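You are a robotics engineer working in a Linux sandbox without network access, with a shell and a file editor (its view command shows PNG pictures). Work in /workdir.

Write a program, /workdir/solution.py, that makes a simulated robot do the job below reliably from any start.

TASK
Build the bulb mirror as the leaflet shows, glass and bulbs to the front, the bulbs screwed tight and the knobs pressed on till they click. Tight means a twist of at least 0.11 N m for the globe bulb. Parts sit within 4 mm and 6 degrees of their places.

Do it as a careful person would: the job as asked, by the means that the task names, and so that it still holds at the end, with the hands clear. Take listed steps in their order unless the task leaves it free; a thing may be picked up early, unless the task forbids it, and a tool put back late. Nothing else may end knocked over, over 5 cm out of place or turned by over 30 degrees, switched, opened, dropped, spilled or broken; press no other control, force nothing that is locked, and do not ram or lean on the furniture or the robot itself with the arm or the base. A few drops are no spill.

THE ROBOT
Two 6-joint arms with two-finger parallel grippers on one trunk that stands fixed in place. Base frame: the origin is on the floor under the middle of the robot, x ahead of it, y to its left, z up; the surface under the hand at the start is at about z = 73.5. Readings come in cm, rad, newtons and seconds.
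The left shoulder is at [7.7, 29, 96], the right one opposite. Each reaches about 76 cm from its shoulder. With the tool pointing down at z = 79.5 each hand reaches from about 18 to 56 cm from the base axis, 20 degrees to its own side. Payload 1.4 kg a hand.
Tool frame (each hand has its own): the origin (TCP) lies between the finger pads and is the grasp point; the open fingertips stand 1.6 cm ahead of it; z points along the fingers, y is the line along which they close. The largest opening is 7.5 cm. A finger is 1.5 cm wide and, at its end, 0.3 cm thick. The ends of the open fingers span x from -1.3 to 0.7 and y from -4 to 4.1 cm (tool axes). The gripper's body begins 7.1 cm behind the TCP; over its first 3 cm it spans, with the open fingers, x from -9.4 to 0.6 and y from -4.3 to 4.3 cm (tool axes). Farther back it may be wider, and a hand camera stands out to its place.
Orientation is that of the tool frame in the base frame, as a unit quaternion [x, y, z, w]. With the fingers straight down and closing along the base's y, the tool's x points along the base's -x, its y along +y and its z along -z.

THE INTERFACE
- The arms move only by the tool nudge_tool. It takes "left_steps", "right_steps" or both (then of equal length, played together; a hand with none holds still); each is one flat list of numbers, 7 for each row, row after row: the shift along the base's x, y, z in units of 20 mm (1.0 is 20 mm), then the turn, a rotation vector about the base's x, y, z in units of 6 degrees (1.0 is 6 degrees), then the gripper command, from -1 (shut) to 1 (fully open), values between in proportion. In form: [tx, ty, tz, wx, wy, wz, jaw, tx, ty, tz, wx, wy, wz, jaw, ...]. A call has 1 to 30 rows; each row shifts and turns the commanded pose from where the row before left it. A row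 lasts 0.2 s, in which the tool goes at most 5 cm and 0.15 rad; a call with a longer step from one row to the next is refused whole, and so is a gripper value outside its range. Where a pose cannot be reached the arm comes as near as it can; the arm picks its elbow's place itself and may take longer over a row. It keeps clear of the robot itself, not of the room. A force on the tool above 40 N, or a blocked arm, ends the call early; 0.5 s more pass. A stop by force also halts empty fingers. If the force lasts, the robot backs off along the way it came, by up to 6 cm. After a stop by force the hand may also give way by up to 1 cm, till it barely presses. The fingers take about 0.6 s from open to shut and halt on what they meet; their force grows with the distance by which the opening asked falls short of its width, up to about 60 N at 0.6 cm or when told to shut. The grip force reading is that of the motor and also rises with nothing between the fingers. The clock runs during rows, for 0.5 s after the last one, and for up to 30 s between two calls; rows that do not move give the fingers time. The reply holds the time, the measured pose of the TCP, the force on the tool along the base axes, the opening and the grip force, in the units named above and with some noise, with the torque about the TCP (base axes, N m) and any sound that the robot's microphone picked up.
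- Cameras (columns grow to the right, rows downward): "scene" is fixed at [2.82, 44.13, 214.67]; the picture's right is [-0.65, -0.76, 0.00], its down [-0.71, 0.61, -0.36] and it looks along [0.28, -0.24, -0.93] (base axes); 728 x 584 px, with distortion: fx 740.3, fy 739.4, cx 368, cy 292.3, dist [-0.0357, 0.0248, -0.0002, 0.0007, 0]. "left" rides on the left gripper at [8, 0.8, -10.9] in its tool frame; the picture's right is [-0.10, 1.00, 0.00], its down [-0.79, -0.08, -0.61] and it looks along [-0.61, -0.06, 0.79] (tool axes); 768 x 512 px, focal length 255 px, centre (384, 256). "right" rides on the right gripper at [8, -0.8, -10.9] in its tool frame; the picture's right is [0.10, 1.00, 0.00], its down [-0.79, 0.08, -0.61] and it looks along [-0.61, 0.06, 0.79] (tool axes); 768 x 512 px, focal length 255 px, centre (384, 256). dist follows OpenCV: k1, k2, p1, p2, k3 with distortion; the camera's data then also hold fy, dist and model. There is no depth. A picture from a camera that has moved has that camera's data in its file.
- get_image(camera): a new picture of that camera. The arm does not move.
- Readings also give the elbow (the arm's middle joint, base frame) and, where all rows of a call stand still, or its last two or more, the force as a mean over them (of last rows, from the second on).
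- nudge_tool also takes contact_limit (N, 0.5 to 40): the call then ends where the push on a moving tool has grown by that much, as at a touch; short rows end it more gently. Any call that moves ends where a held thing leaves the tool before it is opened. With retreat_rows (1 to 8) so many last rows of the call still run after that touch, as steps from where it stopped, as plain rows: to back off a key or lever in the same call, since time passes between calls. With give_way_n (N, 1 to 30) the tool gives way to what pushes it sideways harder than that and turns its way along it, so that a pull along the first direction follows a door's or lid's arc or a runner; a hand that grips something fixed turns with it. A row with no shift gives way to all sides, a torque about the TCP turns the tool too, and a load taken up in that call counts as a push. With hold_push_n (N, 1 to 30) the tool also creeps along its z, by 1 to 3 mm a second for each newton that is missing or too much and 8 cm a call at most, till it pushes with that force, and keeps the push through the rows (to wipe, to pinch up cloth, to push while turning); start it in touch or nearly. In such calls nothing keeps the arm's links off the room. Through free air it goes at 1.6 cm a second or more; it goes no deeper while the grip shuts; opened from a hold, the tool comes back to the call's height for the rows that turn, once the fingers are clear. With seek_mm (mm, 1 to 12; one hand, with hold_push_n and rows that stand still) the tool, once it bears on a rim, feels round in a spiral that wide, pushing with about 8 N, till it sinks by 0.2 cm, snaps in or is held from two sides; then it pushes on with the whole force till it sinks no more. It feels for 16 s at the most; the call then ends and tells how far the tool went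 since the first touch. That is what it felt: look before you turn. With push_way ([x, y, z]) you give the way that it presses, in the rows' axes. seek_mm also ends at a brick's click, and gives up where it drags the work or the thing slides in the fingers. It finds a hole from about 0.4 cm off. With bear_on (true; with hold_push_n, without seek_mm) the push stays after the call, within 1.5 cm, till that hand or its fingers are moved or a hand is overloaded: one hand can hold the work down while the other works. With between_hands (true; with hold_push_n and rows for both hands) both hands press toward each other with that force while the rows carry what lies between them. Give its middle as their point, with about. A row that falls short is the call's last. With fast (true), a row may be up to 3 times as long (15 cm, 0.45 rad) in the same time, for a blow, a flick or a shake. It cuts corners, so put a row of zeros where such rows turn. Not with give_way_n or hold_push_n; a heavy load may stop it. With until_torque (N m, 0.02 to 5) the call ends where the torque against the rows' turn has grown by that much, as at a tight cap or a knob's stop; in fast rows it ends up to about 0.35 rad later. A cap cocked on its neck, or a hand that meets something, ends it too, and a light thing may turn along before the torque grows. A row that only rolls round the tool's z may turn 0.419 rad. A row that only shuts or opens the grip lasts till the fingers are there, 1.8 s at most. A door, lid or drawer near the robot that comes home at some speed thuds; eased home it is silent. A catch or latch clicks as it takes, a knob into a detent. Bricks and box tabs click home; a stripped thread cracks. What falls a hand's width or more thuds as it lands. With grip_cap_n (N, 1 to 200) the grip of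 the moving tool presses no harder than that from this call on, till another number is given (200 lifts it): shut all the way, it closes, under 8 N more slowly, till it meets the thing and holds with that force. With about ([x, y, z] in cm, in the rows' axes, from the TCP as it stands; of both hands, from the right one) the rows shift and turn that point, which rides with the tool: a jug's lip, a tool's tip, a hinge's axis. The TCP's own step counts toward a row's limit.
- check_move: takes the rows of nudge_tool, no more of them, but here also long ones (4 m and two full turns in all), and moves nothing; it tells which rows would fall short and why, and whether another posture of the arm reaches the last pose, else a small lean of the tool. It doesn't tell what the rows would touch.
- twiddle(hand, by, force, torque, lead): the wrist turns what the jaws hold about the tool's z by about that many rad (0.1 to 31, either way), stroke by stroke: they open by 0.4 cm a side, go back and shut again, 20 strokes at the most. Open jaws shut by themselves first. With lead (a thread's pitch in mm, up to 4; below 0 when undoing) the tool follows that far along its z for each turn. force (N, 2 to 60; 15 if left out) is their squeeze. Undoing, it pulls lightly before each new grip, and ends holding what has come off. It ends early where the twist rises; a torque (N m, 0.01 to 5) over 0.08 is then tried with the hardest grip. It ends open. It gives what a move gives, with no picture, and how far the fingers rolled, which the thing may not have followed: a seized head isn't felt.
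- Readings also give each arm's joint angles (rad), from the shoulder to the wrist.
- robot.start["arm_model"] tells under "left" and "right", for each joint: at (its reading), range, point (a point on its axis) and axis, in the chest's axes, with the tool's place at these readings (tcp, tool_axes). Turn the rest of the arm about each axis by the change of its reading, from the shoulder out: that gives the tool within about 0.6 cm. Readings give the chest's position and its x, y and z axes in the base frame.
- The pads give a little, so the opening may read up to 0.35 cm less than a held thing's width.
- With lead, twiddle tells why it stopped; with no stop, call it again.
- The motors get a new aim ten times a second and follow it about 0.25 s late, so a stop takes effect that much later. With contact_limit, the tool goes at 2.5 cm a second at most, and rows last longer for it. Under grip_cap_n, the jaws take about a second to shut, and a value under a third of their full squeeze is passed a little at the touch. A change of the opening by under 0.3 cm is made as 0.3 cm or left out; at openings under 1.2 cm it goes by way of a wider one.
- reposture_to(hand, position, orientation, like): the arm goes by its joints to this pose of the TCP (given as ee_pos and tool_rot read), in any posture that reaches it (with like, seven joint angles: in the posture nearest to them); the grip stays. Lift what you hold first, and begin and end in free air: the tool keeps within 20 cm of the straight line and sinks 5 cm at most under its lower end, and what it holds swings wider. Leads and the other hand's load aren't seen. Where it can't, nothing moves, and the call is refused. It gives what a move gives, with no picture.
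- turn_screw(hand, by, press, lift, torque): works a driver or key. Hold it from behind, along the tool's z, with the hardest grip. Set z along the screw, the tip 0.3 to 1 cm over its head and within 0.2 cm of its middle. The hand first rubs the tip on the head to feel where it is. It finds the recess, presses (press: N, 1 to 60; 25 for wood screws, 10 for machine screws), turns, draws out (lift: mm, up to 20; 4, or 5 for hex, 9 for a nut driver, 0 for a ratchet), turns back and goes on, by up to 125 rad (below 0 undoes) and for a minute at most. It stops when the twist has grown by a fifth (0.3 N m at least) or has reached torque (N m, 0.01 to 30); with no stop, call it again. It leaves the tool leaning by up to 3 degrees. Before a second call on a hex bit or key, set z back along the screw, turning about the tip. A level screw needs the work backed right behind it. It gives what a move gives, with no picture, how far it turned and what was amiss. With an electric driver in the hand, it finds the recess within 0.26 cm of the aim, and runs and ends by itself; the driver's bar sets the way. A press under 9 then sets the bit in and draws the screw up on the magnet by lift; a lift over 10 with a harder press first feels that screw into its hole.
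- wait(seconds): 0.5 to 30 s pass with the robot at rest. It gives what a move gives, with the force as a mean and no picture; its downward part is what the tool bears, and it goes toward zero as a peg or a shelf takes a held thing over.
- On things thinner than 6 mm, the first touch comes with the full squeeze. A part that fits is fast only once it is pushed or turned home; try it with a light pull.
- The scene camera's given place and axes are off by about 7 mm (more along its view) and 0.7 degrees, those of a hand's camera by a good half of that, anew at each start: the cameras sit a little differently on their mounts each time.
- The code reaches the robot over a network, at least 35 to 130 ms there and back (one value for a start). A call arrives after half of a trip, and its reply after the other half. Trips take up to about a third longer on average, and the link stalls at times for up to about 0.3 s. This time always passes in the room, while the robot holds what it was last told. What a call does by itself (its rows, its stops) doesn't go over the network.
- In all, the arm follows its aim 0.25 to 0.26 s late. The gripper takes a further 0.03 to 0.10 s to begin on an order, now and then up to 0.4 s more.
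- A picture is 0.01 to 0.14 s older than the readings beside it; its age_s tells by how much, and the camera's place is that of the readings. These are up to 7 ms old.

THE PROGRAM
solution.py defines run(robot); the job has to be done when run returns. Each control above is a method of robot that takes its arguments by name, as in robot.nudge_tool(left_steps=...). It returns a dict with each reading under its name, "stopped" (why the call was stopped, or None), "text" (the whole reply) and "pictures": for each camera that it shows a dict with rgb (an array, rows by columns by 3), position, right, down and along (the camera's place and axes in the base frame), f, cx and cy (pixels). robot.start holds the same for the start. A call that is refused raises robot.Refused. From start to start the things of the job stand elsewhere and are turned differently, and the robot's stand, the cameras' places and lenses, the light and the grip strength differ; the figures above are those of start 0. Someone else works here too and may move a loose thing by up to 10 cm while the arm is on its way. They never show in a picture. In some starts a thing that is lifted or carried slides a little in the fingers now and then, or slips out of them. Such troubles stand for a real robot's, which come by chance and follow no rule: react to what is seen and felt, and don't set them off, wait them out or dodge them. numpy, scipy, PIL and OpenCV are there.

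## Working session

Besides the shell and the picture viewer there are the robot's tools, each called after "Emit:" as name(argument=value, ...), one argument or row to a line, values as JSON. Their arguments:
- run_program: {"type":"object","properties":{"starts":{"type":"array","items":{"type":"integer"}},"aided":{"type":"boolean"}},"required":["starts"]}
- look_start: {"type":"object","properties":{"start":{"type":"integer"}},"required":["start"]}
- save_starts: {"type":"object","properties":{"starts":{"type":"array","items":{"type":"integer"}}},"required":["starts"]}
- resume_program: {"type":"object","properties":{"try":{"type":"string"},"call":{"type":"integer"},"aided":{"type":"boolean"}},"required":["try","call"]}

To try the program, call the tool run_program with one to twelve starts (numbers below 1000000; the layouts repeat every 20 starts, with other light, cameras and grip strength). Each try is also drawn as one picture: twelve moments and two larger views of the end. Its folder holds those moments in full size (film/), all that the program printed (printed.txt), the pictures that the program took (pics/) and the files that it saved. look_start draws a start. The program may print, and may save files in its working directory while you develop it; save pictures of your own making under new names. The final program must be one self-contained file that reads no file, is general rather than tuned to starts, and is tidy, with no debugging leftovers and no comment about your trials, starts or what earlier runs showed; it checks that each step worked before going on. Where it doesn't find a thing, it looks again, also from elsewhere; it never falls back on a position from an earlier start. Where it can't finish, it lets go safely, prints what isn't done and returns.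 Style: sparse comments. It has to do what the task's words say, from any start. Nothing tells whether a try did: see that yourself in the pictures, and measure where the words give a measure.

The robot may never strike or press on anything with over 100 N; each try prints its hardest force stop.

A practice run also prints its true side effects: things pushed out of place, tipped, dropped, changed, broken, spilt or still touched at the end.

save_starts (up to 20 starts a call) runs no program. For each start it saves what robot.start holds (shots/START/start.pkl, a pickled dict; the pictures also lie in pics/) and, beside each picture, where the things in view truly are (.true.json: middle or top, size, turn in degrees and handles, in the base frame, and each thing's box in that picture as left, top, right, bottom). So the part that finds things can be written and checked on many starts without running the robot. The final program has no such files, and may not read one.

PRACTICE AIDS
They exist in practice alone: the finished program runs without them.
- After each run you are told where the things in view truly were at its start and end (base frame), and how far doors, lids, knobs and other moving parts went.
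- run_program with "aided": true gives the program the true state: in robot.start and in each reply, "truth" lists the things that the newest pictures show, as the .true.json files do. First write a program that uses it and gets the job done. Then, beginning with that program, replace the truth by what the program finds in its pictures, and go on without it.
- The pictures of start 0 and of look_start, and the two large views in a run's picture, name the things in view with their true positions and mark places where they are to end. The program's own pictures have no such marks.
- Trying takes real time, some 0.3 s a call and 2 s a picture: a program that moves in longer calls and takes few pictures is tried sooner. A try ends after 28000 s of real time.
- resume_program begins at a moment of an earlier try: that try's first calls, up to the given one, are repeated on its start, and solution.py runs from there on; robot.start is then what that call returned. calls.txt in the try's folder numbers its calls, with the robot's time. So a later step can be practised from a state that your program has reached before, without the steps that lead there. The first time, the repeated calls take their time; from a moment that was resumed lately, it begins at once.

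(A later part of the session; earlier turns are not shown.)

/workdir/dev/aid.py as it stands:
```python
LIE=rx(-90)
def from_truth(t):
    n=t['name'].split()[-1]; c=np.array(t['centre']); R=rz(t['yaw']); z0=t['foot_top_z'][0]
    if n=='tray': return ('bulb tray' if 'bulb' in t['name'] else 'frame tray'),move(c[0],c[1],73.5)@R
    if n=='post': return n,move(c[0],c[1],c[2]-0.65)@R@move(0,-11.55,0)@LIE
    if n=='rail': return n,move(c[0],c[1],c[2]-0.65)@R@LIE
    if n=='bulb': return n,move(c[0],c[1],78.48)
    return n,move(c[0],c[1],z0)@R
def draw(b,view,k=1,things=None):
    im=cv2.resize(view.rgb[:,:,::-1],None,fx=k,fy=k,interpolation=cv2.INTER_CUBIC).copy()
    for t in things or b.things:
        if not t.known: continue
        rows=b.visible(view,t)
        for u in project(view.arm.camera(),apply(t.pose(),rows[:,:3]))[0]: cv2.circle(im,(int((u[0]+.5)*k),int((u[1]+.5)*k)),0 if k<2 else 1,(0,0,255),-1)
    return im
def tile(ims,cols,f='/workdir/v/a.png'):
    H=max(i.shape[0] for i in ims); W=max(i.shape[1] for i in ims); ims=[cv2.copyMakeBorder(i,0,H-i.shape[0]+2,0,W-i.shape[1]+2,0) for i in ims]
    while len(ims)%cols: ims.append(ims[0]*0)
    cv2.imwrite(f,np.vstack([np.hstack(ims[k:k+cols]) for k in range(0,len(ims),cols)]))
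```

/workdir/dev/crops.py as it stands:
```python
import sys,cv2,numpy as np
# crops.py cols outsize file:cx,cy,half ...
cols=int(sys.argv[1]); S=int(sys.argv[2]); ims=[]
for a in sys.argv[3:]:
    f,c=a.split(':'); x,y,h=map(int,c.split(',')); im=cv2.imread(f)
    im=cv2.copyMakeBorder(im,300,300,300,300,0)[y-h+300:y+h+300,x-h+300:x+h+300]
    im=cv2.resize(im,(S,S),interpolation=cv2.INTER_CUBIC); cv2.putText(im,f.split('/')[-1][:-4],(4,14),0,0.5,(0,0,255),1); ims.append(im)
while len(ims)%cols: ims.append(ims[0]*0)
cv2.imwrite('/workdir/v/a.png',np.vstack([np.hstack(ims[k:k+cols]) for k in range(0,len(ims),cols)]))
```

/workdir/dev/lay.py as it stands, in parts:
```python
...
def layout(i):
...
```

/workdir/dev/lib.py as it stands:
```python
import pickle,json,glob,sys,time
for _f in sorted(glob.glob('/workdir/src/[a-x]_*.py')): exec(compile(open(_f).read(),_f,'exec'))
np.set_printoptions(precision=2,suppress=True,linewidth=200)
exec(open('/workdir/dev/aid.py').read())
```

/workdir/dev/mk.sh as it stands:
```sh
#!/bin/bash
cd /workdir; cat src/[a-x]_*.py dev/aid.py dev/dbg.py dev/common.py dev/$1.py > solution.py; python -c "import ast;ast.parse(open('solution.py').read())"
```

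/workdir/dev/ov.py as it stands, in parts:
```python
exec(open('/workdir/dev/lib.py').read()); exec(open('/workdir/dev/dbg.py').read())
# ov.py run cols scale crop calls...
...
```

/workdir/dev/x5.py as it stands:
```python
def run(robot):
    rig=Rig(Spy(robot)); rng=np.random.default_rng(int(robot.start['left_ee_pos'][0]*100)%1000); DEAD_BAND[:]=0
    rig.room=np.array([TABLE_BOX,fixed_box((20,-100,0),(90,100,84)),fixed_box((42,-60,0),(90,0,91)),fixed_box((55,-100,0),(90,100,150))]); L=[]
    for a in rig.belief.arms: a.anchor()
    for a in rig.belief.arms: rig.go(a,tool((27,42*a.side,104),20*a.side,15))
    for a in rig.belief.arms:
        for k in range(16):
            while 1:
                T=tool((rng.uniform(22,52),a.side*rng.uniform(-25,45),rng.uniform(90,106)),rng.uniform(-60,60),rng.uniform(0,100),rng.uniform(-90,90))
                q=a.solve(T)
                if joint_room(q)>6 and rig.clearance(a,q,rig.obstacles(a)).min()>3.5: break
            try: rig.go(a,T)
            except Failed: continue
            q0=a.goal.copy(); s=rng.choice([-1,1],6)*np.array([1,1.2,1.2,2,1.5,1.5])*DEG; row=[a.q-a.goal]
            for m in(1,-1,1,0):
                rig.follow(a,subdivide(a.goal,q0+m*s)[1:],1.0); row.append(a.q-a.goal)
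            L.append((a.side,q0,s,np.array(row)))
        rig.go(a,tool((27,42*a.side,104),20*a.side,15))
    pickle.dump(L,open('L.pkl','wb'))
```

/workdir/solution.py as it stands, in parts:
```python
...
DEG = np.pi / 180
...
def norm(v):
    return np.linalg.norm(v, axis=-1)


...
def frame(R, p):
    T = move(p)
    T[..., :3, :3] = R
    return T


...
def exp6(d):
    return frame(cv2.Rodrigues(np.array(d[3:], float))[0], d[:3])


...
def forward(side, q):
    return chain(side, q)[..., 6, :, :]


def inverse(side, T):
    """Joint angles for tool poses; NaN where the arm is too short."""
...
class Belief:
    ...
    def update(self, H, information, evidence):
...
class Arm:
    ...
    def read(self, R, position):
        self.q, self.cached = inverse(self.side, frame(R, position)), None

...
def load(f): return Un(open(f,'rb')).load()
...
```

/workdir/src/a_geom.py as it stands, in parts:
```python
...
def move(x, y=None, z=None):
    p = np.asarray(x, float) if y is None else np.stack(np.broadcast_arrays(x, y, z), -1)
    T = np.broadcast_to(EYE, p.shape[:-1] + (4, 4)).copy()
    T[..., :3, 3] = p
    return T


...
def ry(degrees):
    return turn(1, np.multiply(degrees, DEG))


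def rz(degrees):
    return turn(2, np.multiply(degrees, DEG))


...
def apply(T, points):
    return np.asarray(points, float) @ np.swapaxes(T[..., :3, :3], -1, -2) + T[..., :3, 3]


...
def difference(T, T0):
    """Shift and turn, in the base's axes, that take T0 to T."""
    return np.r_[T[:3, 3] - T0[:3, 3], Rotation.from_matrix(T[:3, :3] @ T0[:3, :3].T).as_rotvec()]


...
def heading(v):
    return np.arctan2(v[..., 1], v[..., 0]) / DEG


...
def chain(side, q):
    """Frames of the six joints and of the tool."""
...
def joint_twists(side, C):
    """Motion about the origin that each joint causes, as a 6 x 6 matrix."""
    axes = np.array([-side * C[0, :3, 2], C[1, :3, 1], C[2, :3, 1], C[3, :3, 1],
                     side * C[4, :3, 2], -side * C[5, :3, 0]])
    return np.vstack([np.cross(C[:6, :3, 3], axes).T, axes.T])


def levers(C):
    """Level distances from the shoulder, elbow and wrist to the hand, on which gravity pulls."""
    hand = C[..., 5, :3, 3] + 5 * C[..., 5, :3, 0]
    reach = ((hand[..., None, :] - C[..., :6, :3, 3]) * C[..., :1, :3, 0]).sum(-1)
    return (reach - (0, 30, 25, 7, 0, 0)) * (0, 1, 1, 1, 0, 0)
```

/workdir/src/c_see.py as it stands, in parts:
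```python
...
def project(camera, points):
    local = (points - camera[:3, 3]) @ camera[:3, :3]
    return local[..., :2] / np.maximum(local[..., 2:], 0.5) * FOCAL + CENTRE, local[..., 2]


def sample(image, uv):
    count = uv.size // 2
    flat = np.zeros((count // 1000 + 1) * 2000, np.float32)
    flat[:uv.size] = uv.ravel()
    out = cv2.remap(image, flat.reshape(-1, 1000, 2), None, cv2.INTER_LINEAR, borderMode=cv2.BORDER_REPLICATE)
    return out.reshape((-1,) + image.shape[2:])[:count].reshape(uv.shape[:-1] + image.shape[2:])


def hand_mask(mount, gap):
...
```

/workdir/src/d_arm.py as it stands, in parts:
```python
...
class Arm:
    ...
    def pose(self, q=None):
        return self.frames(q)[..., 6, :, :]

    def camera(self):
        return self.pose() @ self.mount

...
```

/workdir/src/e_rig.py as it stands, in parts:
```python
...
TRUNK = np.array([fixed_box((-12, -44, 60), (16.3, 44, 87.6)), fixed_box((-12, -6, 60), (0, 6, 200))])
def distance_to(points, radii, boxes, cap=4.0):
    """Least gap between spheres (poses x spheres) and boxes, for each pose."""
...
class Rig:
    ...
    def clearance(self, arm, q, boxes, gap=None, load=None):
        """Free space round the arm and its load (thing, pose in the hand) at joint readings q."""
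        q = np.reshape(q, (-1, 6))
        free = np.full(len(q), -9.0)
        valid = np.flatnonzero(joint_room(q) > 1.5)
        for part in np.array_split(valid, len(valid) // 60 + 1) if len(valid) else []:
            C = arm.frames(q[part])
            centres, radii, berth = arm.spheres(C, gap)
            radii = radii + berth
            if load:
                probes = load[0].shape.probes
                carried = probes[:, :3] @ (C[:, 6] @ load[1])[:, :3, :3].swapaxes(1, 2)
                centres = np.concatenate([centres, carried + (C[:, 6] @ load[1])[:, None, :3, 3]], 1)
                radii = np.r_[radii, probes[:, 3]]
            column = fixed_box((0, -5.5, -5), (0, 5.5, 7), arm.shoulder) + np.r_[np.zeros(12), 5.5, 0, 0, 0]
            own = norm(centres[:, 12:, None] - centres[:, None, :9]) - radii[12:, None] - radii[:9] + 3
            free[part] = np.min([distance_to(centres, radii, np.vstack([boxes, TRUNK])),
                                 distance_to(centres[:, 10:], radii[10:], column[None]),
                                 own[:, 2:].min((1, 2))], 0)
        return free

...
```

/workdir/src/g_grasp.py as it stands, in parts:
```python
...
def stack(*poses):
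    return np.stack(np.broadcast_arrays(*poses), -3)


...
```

```bash
cd /workdir; python - <<'E'
s=open('src/e_rig.py').read()
s=s.replace("distance_to(centres, radii, np.vstack([boxes, TRUNK])),","distance_to(centres[:, 1:], radii[1:], np.vstack([boxes, TRUNK])),")
open('src/e_rig.py','w').write(s)
s=open('dev/x5.py').read()
s=s.replace("while 1:","for _ in range(400):").replace(".min()>3.5: break",".min()>2.8: break\n            else: continue")
s=s.replace("def run(robot):","LIMIT=420\ndef run(robot):")
open('dev/x5.py','w').write(s)
E
dev/mk.sh x5
cat > dev/mock.py <<'E'
class Mock:
    """Kinematic stand-in for smoke tests."""
    Refused=type('Refused',(Exception,),{})
    def __init__(s,i):
        s.start=pickle.load(open(f'/workdir/shots/{i}/start.pkl','rb')); s.r=dict(s.start); s.t=0
        s.T={n:forward(sd,np.delete(s.start[n+'_joint angles'],2)) for n,sd in(('left',1),('right',-1))}
    def nudge_tool(s,**k):
        for n,sd in(('left',1),('right',-1)):
            for row in np.reshape(k.get(n+'_steps',[]),(-1,7)):
                assert norm(row[:3])<=2.5 and norm(row[3:6])*6*DEG<=0.15,row
                s.T[n]=frame(exp6(np.r_[0,0,0,row[3:6]*6*DEG])[:3,:3]@s.T[n][:3,:3],s.T[n][:3,3]+2*row[:3]); s.t+=.2; s.r[n+'_finger_gap']=(row[6]+1)*3.75
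            s.r[n+'_ee_pos']=s.T[n][:3,3].copy(); s.r[n+'_joint angles']=np.insert(inverse(sd,s.T[n]),2,0)
        s.t+=.5; s.r.update(stopped=None,text='',time_s=s.t); return dict(s.r)
E
mkdir -p /tmp/m; cd /tmp/m; time timeout 200 python -c "
exec(open('/workdir/solution.py').read()); exec(open('/workdir/dev/mock.py').read()); m=Mock(9); run(m); print(m.t,len(pickle.load(open('L.pkl','rb'))))"
```

```text
363.4999999999907 32
real	0m1.300s
user	0m1.443s
sys	0m0.055s
```

Emit:
run_program(
  starts=[9,14],
  aided=true,
)

```text
start 9: the program ran to its end; ended at 380 s after 165 calls; force stops 0; side effects: none; picture: runs/014_start9/film.png
truly, at the start (base frame, cm): mirror base middle [46.5, 12.1, 75.5], turned -76.0 degrees; mirror post middle [48.5, 44.7, 76.0], turned -82.0 degrees; mirror post middle [49.5, 37.1, 76.0], turned -82.0 degrees; mirror top rail middle [46.8, 52.5, 76.0], turned 8.0 degrees; gold finial middle [33.6, 43.4, 75.5], turned 29.0 degrees; gold finial middle [33.6, 36.1, 75.5], turned -21.0 degrees; mirror pane middle [56.1, -18.6, 82.1], turned -90.0 degrees; globe bulb middle [39.1, -11.2, 77.3], turned -90.0 degrees; globe bulb middle [39.1, -18.6, 77.3], turned -90.0 degrees; globe bulb middle [39.1, -26.0, 77.3], turned -90.0 degrees; globe bulb middle [46.6, -11.2, 77.3], turned -90.0 degrees; globe bulb middle [46.6, -18.6, 77.3], turned -90.0 degrees; globe bulb middle [46.6, -26.0, 77.3], turned -90.0 degrees; control knob middle [32.6, -14.7, 74.8], turned -90.0 degrees; control knob middle [32.6, -22.7, 74.8], turned -90.0 degrees; folded shorts middle [44.4, -74.5, 75.9], turned -89.0 degrees
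truly, at the end (base frame, cm): mirror base middle [46.5, 12.1, 75.5], turned -76.0 degrees; mirror post middle [48.5, 44.7, 76.0], turned -82.0 degrees; mirror post middle [49.5, 37.1, 76.0], turned -82.0 degrees; mirror top rail middle [46.8, 52.5, 76.0], turned 8.0 degrees; gold finial middle [33.6, 43.4, 75.5], turned 29.0 degrees; gold finial middle [33.6, 36.1, 75.5], turned -21.0 degrees; mirror pane middle [56.1, -18.6, 82.1], turned -90.0 degrees; globe bulb middle [39.1, -11.2, 77.3], turned -90.0 degrees; globe bulb middle [39.1, -18.6, 77.3], turned -90.0 degrees; globe bulb middle [39.1, -26.0, 77.3], turned -90.0 degrees; globe bulb middle [46.6, -11.2, 77.3], turned -90.0 degrees; globe bulb middle [46.6, -18.6, 77.3], turned -90.0 degrees; globe bulb middle [46.6, -26.0, 77.3], turned -90.0 degrees; control knob middle [32.6, -14.7, 74.8], turned -90.0 degrees; control knob middle [32.6, -22.7, 74.8], turned -90.0 degrees; frame parts tray middle [45.6, 44.7, 74.3], turned -82.0 degrees

start 14: the program ran to its end; ended at 366 s after 164 calls; force stops 0; side effects: none; picture: runs/014_start14/film.png
truly, at the start (base frame, cm): mirror base middle [36.0, -4.3, 75.5], turned -87.0 degrees; mirror post middle [39.7, 28.5, 76.0], turned -91.0 degrees; mirror post middle [39.5, 20.8, 76.0], turned -91.0 degrees; mirror top rail middle [39.2, 36.4, 76.0], turned -1.0 degrees; gold finial middle [23.9, 33.1, 75.5], turned -91.0 degrees; gold finial middle [23.4, 28.7, 75.5], turned 94.0 degrees; mirror pane middle [46.8, -34.9, 82.1], turned -92.0 degrees; globe bulb middle [30.1, -27.0, 77.3], turned -92.0 degrees; globe bulb middle [29.8, -34.4, 77.3], turned -92.0 degrees; globe bulb middle [29.6, -41.8, 77.3], turned -92.0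 degrees; globe bulb middle [37.6, -27.3, 77.3], turned -92.0 degrees; globe bulb middle [37.3, -34.7, 77.3], turned -92.0 degrees; globe bulb middle [37.1, -42.0, 77.3], turned -92.0 degrees; control knob middle [23.5, -30.2, 74.8], turned -92.0 degrees; control knob middle [23.2, -38.2, 74.8], turned -92.0 degrees; bulb tray middle [35.3, -34.6, 74.8], turned -92.0 degrees
truly, at the end (base frame, cm): mirror base middle [36.0, -4.3, 75.5], turned -87.0 degrees; mirror post middle [39.7, 28.5, 76.0], turned -91.0 degrees; mirror post middle [39.5, 20.8, 76.0], turned -91.0 degrees; mirror top rail middle [39.2, 36.4, 76.0], turned -1.0 degrees; gold finial middle [23.9, 33.1, 75.5], turned -91.0 degrees; gold finial middle [23.4, 28.7, 75.5], turned 94.0 degrees; mirror pane middle [46.8, -34.9, 82.1], turned -92.0 degrees; globe bulb middle [30.1, -27.0, 77.3], turned -92.0 degrees; globe bulb middle [29.8, -34.4, 77.3], turned -92.0 degrees; globe bulb middle [29.6, -41.8, 77.3], turned -92.0 degrees; globe bulb middle [37.6, -27.3, 77.3], turned -92.0 degrees; globe bulb middle [37.3, -34.7, 77.3], turned -92.0 degrees; globe bulb middle [37.1, -42.0, 77.3], turned -92.0 degrees; control knob middle [23.5, -30.2, 74.8], turned -92.0 degrees; control knob middle [23.2, -38.2, 74.8], turned -92.0 degrees; bulb tray middle [35.3, -34.6, 74.8], turned -92.0 degrees
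```

```bash
cd /workdir; cat > /tmp/a.py <<'E'
exec(open('/workdir/dev/lib.py').read())
import glob
for f in sorted(glob.glob('runs/014*/L.pkl')):
    L=pickle.load(open(f,'rb'))
    for side in(1,-1):
        R=[l for l in L if l[0]==side]; q=np.array([l[1] for l in R]); s=np.sign([l[2] for l in R]); e=np.array([l[3] for l in R])/DEG
        d=(e[:,2]-(e[:,1]+e[:,3])/2)*s/2; c=(e[:,2]+(e[:,1]+e[:,3])/2)/2; C=chain(side,q); lv=levers(C)+(0,30,25,7,0,0)
        hand=C[:,6,:3,3]-8*C[:,6,:3,2]; tq=np.array([(joint_twists(side,c_)[:3].T+np.cross(joint_twists(side,c_)[3:].T,h))[:,2] for c_,h in zip(C,hand)])
        print(f,side,len(R),'repeat',(e[:,1]-e[:,3]).std(0))
        for j in range(6):
            A=np.c_[np.ones(len(q)),abs(tq[:,j])]; k=np.linalg.lstsq(A,d[:,j],rcond=None)[0]; B=np.c_[np.ones(len(q)),tq[:,j]]; kc=np.linalg.lstsq(B,c[:,j],rcond=None)[0]
            print('  j',j,'d mean %.2f sd %.2f fit %.2f %.4f res %.2f | c mean %.2f sd %.2f fit %.2f %.4f res %.2f | lever %.0f..%.0f'%(d[:,j].mean(),d[:,j].std(),*k,(d[:,j]-A@k).std(),c[:,j].mean(),c[:,j].std(),*kc,(c[:,j]-B@kc).std(),tq[:,j].min(),tq[:,j].max()))
E
timeout 100 python /tmp/a.py
```

```text
runs/014_start14/L.pkl 1 16 repeat [0.19 0.23 0.31 0.33 0.25 0.26]
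  j 0 d mean 0.09 sd 0.07 fit 0.09 0.0000 res 0.07 | c mean -0.19 sd 0.58 fit -0.19 0.0000 res 0.58 | lever 0..0
  j 1 d mean 0.11 sd 0.08 fit -0.02 0.0047 res 0.06 | c mean 0.21 sd 0.43 fit -0.21 -0.0153 res 0.41 | lever -48..-11
  j 2 d mean 0.10 sd 0.10 fit 0.48 -0.0123 res 0.08 | c mean -0.38 sd 0.58 fit -2.12 -0.0561 res 0.51 | lever -37..-22
  j 3 d mean 0.54 sd 0.25 fit 0.43 0.0141 res 0.24 | c mean 0.07 sd 0.90 fit 0.74 0.0925 res 0.77 | lever -13..3
  j 4 d mean 0.52 sd 0.09 fit 0.57 -0.0194 res 0.09 | c mean -0.14 sd 0.79 fit -0.10 -0.0953 res 0.75 | lever -5..4
  j 5 d mean 0.49 sd 0.10 fit 0.44 0.0237 res 0.09 | c mean -0.11 sd 0.98 fit -0.12 0.0574 res 0.97 | lever -4..3
runs/014_start14/L.pkl -1 16 repeat [0.13 0.31 0.4  0.41 0.21 0.18]
  j 0 d mean 0.02 sd 0.05 fit 0.02 0.0000 res 0.05 | c mean -0.06 sd 0.27 fit -0.06 0.0000 res 0.27 | lever 0..0
  j 1 d mean 0.22 sd 0.15 fit -0.03 0.0063 res 0.13 | c mean -0.09 sd 0.37 fit 0.06 0.0040 res 0.36 | lever -59..-18
  j 2 d mean 0.03 sd 0.19 fit -0.49 0.0162 res 0.17 | c mean 0.29 sd 0.90 fit -2.00 -0.0713 res 0.84 | lever -39..-24
  j 3 d mean 0.51 sd 0.24 fit 0.19 0.0417 res 0.16 | c mean -0.21 sd 0.92 fit -0.07 0.0188 res 0.92 | lever -16..2
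  j 4 d mean 0.56 sd 0.10 fit 0.52 0.0157 res 0.09 | c mean -0.30 sd 0.63 fit -0.32 0.0121 res 0.63 | lever -3..6
  j 5 d mean 0.48 sd 0.10 fit 0.48 -0.0014 res 0.10 | c mean -0.07 sd 0.58 fit -0.07 -0.0384 res 0.57 | lever -3..3
runs/014_start9/L.pkl 1 16 repeat [0.24 0.21 0.3  0.25 0.26 0.38]
  j 0 d mean 0.04 sd 0.03 fit 0.04 0.0000 res 0.03 | c mean 0.07 sd 0.37 fit 0.07 0.0000 res 0.37 | lever 0..0
  j 1 d mean 0.24 sd 0.14 fit -0.04 0.0081 res 0.11 | c mean -0.26 sd 0.56 fit -1.11 -0.0245 res 0.50 | lever -53..-13
  j 2 d mean 0.11 sd 0.19 fit 0.10 0.0003 res 0.19 | c mean 0.09 sd 0.99 fit 1.31 0.0410 res 0.97 | lever -39..-17
  j 3 d mean 0.62 sd 0.23 fit 0.44 0.0264 res 0.21 | c mean -0.16 sd 1.23 fit -0.40 -0.0372 res 1.22 | lever -14..7
  j 4 d mean 0.53 sd 0.12 fit 0.45 0.0266 res 0.11 | c mean 0.05 sd 0.62 fit 0.06 -0.0489 res 0.59 | lever -6..6
  j 5 d mean 0.58 sd 0.11 fit 0.58 0.0034 res 0.11 | c mean -0.27 sd 1.22 fit -0.29 -0.0243 res 1.22 | lever -4..3
runs/014_start9/L.pkl -1 16 repeat [0.18 0.16 0.27 0.38 0.28 0.29]
  j 0 d mean 0.05 sd 0.09 fit 0.05 0.0000 res 0.09 | c mean -0.02 sd 0.34 fit -0.02 0.0000 res 0.34 | lever 0..0
  j 1 d mean 0.13 sd 0.13 fit -0.09 0.0081 res 0.10 | c mean -0.14 sd 0.39 fit -0.52 -0.0144 res 0.36 | lever -49..-12
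  j 2 d mean 0.09 sd 0.13 fit 0.11 -0.0004 res 0.13 | c mean -0.10 sd 0.51 fit 0.11 0.0068 res 0.51 | lever -37..-23
  j 3 d mean 0.56 sd 0.21 fit 0.44 0.0173 res 0.19 | c mean 0.37 sd 0.72 fit 0.01 -0.0551 res 0.67 | lever -15..2
  j 4 d mean 0.55 sd 0.17 fit 0.46 0.0375 res 0.15 | c mean 0.10 sd 0.66 fit 0.05 -0.0305 res 0.66 | lever -8..3
  j 5 d mean 0.52 sd 0.14 fit 0.41 0.0587 res 0.11 | c mean -0.09 sd 0.62 fit -0.07 -0.0110 res 0.62 | lever -2..4
```

```bash
cd /workdir; cat > /tmp/a.py <<'E'
exec(open('/workdir/dev/lib.py').read())
import glob
L=pickle.load(open('runs/014_start9/L.pkl','rb'))
for side,q,s,e in L[:7]:
    e=(e-e[1:].mean(0))/DEG*np.sign(s); C=chain(side,q); print('lev',levers(C)[1:4]+(30,25,7))
    print('   '+' | '.join(' '.join('%5.2f'%v for v in e[:,j]) for j in range(6)))
# task-space
for f in sorted(glob.glob('runs/014*/L.pkl')):
    L=pickle.load(open(f,'rb')); D=[];E=[]
    for side,q,s,e in L:
        P=[difference(forward(side,q+m*s+x),forward(side,q+m*s)) for m,x in zip((0,1,-1,1,0),e)]
        D.append([P[1]-P[3],P[2]-P[3]]); E.append((e[1]-e[3])*np.sign(s)/DEG)
    print(np.sqrt((np.array(D)**2).mean(0))*np.r_[10,10,10,57,57,57]); print(np.mean(E,0),np.std(E,0))
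E
timeout 100 python /tmp/a.py
```

```text
lev [35.02 26.18  0.96]
    0.04 -0.11  0.04  0.01  0.05 | -0.17 -0.12  0.27 -0.21  0.05 |  0.24 -0.20  0.05 -0.09  0.24 | -0.24 -0.26  0.51 -0.56  0.31 |  0.66 -0.60  0.79 -0.84  0.66 | -0.42 -0.93  0.36 -0.23  0.80
lev [40.04 29.14 11.29]
    0.07 -0.02  0.06 -0.08  0.04 | -0.00 -0.13  0.33 -0.32  0.12 |  0.12  0.01  0.23 -0.23 -0.01 |  0.80 -0.78  0.97 -0.89  0.71 |  0.47 -0.51  0.63 -0.51  0.38 | -0.51 -0.52  0.47 -0.52  0.57
lev [43.63 28.82  3.66]
    0.07  0.05 -0.04 -0.03  0.02 | -0.29 -0.18  0.20 -0.30  0.28 | -0.02 -0.23  0.21 -0.06  0.08 |  0.50 -0.85  0.64 -0.37  0.58 |  0.62 -0.51  0.55 -0.61  0.57 | -0.61 -0.49  0.66 -0.73  0.55
lev [33.21 30.9   5.67]
    0.00  0.03 -0.02 -0.14  0.13 | -0.18 -0.28  0.35 -0.09  0.02 | -0.28 -0.13  0.13  0.13 -0.13 |  0.65 -0.56  0.62 -0.87  0.80 |  0.66 -0.32  0.36 -0.58  0.55 |  0.35 -0.51  0.44 -0.69  0.76
lev [32.89 33.31  9.16]
   -0.09 -0.01  0.03 -0.04  0.02 |  0.23 -0.16  0.24 -0.26  0.19 |  0.11 -0.10  0.21 -0.22  0.12 |  0.76 -0.66  0.87 -0.75  0.53 |  0.52 -0.57  0.48 -0.43  0.52 | -0.65 -0.65  0.39 -0.35  0.61
lev [12.61 32.58  8.33]
    0.53  0.42  0.18 -0.37 -0.23 | -0.27  0.15 -0.02  0.06 -0.19 | -0.06  0.11 -0.18 -0.01  0.07 | -1.05 -0.98  1.14 -0.82  0.66 | -0.28 -0.18  0.64 -0.82  0.36 | -0.21 -0.17  0.66 -0.92  0.43
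lev [42.09 29.41  7.43]
    0.15  0.02  0.04 -0.02 -0.03 | -0.24 -0.28  0.20 -0.13  0.22 |  0.32 -0.03  0.30 -0.25 -0.02 |  0.10 -0.21  0.28 -0.54  0.47 | -0.37 -0.53  0.49 -0.37  0.41 | -0.93 -0.83  0.83 -0.63  0.64
[[0.85 0.61 0.86 0.2  0.21 0.15]
 [3.66 2.9  4.4  1.11 1.09 0.98]]
[ 0.01  0.02 -0.05  0.05  0.04  0.01] [0.17 0.28 0.36 0.37 0.23 0.23]
[[0.63 0.81 0.8  0.19 0.2  0.2 ]
 [3.2  3.39 4.59 1.28 1.2  1.03]]
[ 0.05  0.04  0.04  0.06 -0.01  0.06] [0.22 0.19 0.28 0.32 0.27 0.34]
```

```bash
cd /workdir; head -3 runs/011_start14/calls.txt; tail -1 runs/011_start14/calls.txt; ls v | head -30; python - <<'E'
exec(open('/workdir/dev/lib.py').read()); exec(open('/workdir/dev/dbg.py').read())
best=[]
for f in sorted(glob.glob('runs/010_start14/p*.pkl')):
    b,arm,tr=load(f); cam=arm.camera(); T=move(65.4,4.7,86.8)@rz(-2)@ry(33)
    A,B=np.meshgrid(np.arange(26,-26,-.06),np.arange(16,-16,-.06)); uv,z=project(cam,apply(T,np.stack([0*A,A,B],-1)))
    ok=(z>0)&(sample(hand_mask(arm.mount,arm.gap),uv[::10,::10])==0).repeat(10,0).repeat(10,1)[:A.shape[0],:A.shape[1]]
    best.append((ok.mean(),f,cv2.remap(cv2.imread(f[:-3]+'jpg'),uv.astype(np.float32),None,cv2.INTER_CUBIC)))
best.sort(key=lambda t:-t[0]); print([(round(b[0],2),b[1][-9:]) for b in best[:4]]); tile([b[2] for b in best[:2]],2)
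E
```

```text
1 2.2 s nudge_tool
2 4.4 s nudge_tool
3 10.8 s nudge_tool
105 150.1 s wait
a.png
o001.png
o002.png
o003.png
o004.png
o005.png
o006.png
o007.png
o008.png
o009.png
o010.png
o011.png
o012.png
o013.png
o014.png
o015.png
o016.png
o017.png
o018.png
o019.png
o020.png
o021.png
o022.png
o023.png
o024.png
o025.png
o026.png
o027.png
o028.png
o029.png
[(np.float64(0.99), 'p0082.pkl'), (np.float64(0.99), 'p0076.pkl'), (np.float64(0.99), 'p0073.pkl'), (np.float64(0.98), 'p0099.pkl')]
```

View /workdir/v/a.png

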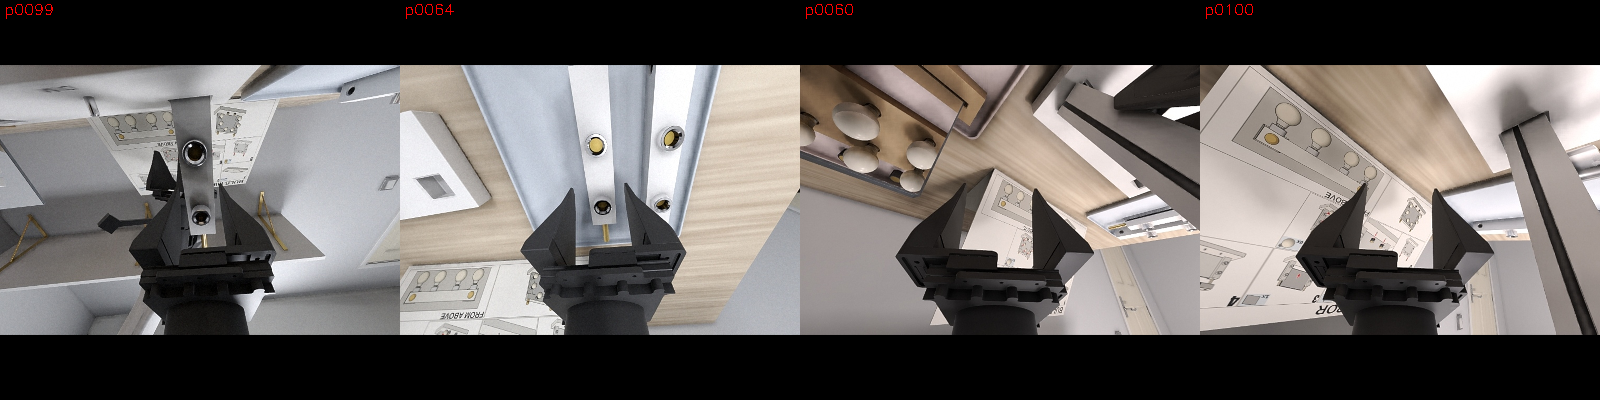

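```bash
cd /workdir; python dev/crops.py 4 400 runs/010_start14/p0099.jpg:384,256,380 runs/010_start14/p0064.jpg:384,256,380 runs/010_start14/p0060.jpg:384,256,380 runs/010_start14/p0100.jpg:384,256,380; cat > /tmp/a.py <<'E'
exec(open('/workdir/dev/lib.py').read()); exec(open('/workdir/dev/lay.py').read())
for i in range(20):
    rig,P=layout(i); f=lambda t:'(%.0f,%.0f|%.0f)'%(*t.pose()[:2,3],heading(t.pose()[:3,0]))
    g=lambda t:'(%.0f,%.0f)'%(*t.pose()[:2,3],)
    print(i,'B',f(P['base'][0]),'FT',f(P['frame tray'][0]),'BT',f(P['bulb tray'][0]),'po',*[f(t) for t in P['post']],'ra',f(P['rail'][0]),'fi',*[g(t) for t in P.get('finial',[])],'kn',*[g(t) for t in P.get('knob',[])])
E
timeout 100 python /tmp/a.py
```

```text
0 B (46,19|-171) FT (47,51|-91) BT (46,-15|-97) po (36,51|-91) (38,43|-91) ra (50,58|-1) fi (38,33) (34,41) kn (34,-10) (34,-18)
1 B (35,12|24) FT (37,45|-90) BT (35,-20|-92) po (28,45|-90) (26,36|-82) ra (39,53|0) fi (23,46) (41,28) kn (23,-15) (22,-23)
2 B (42,6|-8) FT (40,41|-87) BT (40,-24|-90) po (31,40|-87) (31,32|-87) ra (41,48|3) fi (26,44) (26,24) kn (28,-20) (28,-28)
3 B (34,1|-122) FT (35,37|-92) BT (36,-31|-91) po (46,39|97) (26,29|-92) ra (38,44|-2) fi (28,20) (41,19) kn (24,-28) (24,-33)
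4 B (35,15|176) FT (36,41|-84) BT (36,-25|-89) po (27,40|-84) (29,34|-87) ra (37,49|6) fi (22,44) (22,39) kn (24,-21) (25,-27)
5 B (38,-2|-94) FT (36,28|-90) BT (36,-34|-91) po (27,28|-90) (27,20|-90) ra (38,36|0) fi (22,34) (25,18) kn (24,-30) (24,-37)
6 B (53,-3|-169) FT (49,30|-95) BT (50,-34|-90) po (41,31|-95) (40,23|-95) ra (52,37|-5) fi (37,30) (38,13) kn (38,-32) (38,-38)
7 B (52,9|176) FT (51,46|-88) BT (51,-18|-92) po (42,45|-88) (43,37|-88) ra (53,53|2) fi (38,49) (54,29) kn (39,-14) (38,-22)
8 B (50,1|-93) FT (49,33|-84) BT (50,-30|-90) po (40,31|-84) (44,27|-98) ra (50,40|6) fi (36,20) (41,20) kn (38,-26) (38,-34)
9 B (46,12|-76) FT (46,45|-82) BT (45,-19|-90) po (37,43|-82) (38,35|-82) ra (47,52|8) fi (34,43) (34,36) kn (33,-15) (33,-23)
10 B (36,-3|156) FT (34,32|-90) BT (35,-29|-90) po (26,32|-90) (30,27|-95) ra (37,40|0) fi (23,23) (22,38) kn (22,-26) (23,-33)
11 B (35,8|136) FT (36,40|-88) BT (35,-23|-91) po (27,39|-88) (27,31|-88) ra (38,47|2) fi (22,43) (23,32) kn (23,-19) (23,-27)
12 B (42,5|154) FT (42,40|-87) BT (40,-24|-90) po (33,39|-87) (33,31|-87) ra (43,48|3) fi (28,43) (28,39) kn (28,-20) (26,-27)
13 B (42,-4|30) FT (39,33|-86) BT (40,-34|-90) po (31,32|-86) (31,24|-86) ra (41,41|4) fi (26,22) (30,14) kn (28,-30) (27,-38)
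14 B (36,-4|-87) FT (37,29|-91) BT (35,-34|-92) po (28,29|-91) (28,21|-91) ra (39,36|-1) fi (24,33) (23,29) kn (24,-30) (23,-38)
15 B (45,4|52) FT (45,36|-87) BT (45,-30|-90) po (36,35|-87) (36,27|-87) ra (47,43|3) fi (32,39) (32,31) kn (32,-27) (33,-34)
16 B (35,2|-109) FT (35,35|-86) BT (35,-31|-89) po (26,34|-86) (27,26|-86) ra (37,43|4) fi (22,38) (22,23) kn (22,-27) (22,-34)
17 B (36,-1|-22) FT (34,37|-94) BT (35,-30|-90) po (25,38|-94) (23,28|-90) ra (37,45|-4) fi (24,19) (31,19) kn (23,-26) (23,-34)
18 B (56,18|-104) FT (52,52|-86) BT (50,-14|-86) po (43,51|-86) (44,43|-86) ra (53,59|4) fi (38,52) (43,33) kn (38,-10) (38,-18)
19 B (35,12|-18) FT (36,42|-92) BT (35,-20|-90) po (27,42|-92) (27,35|-92) ra (38,50|-2) fi (23,47) (22,32) kn (22,-16) (23,-24)
```

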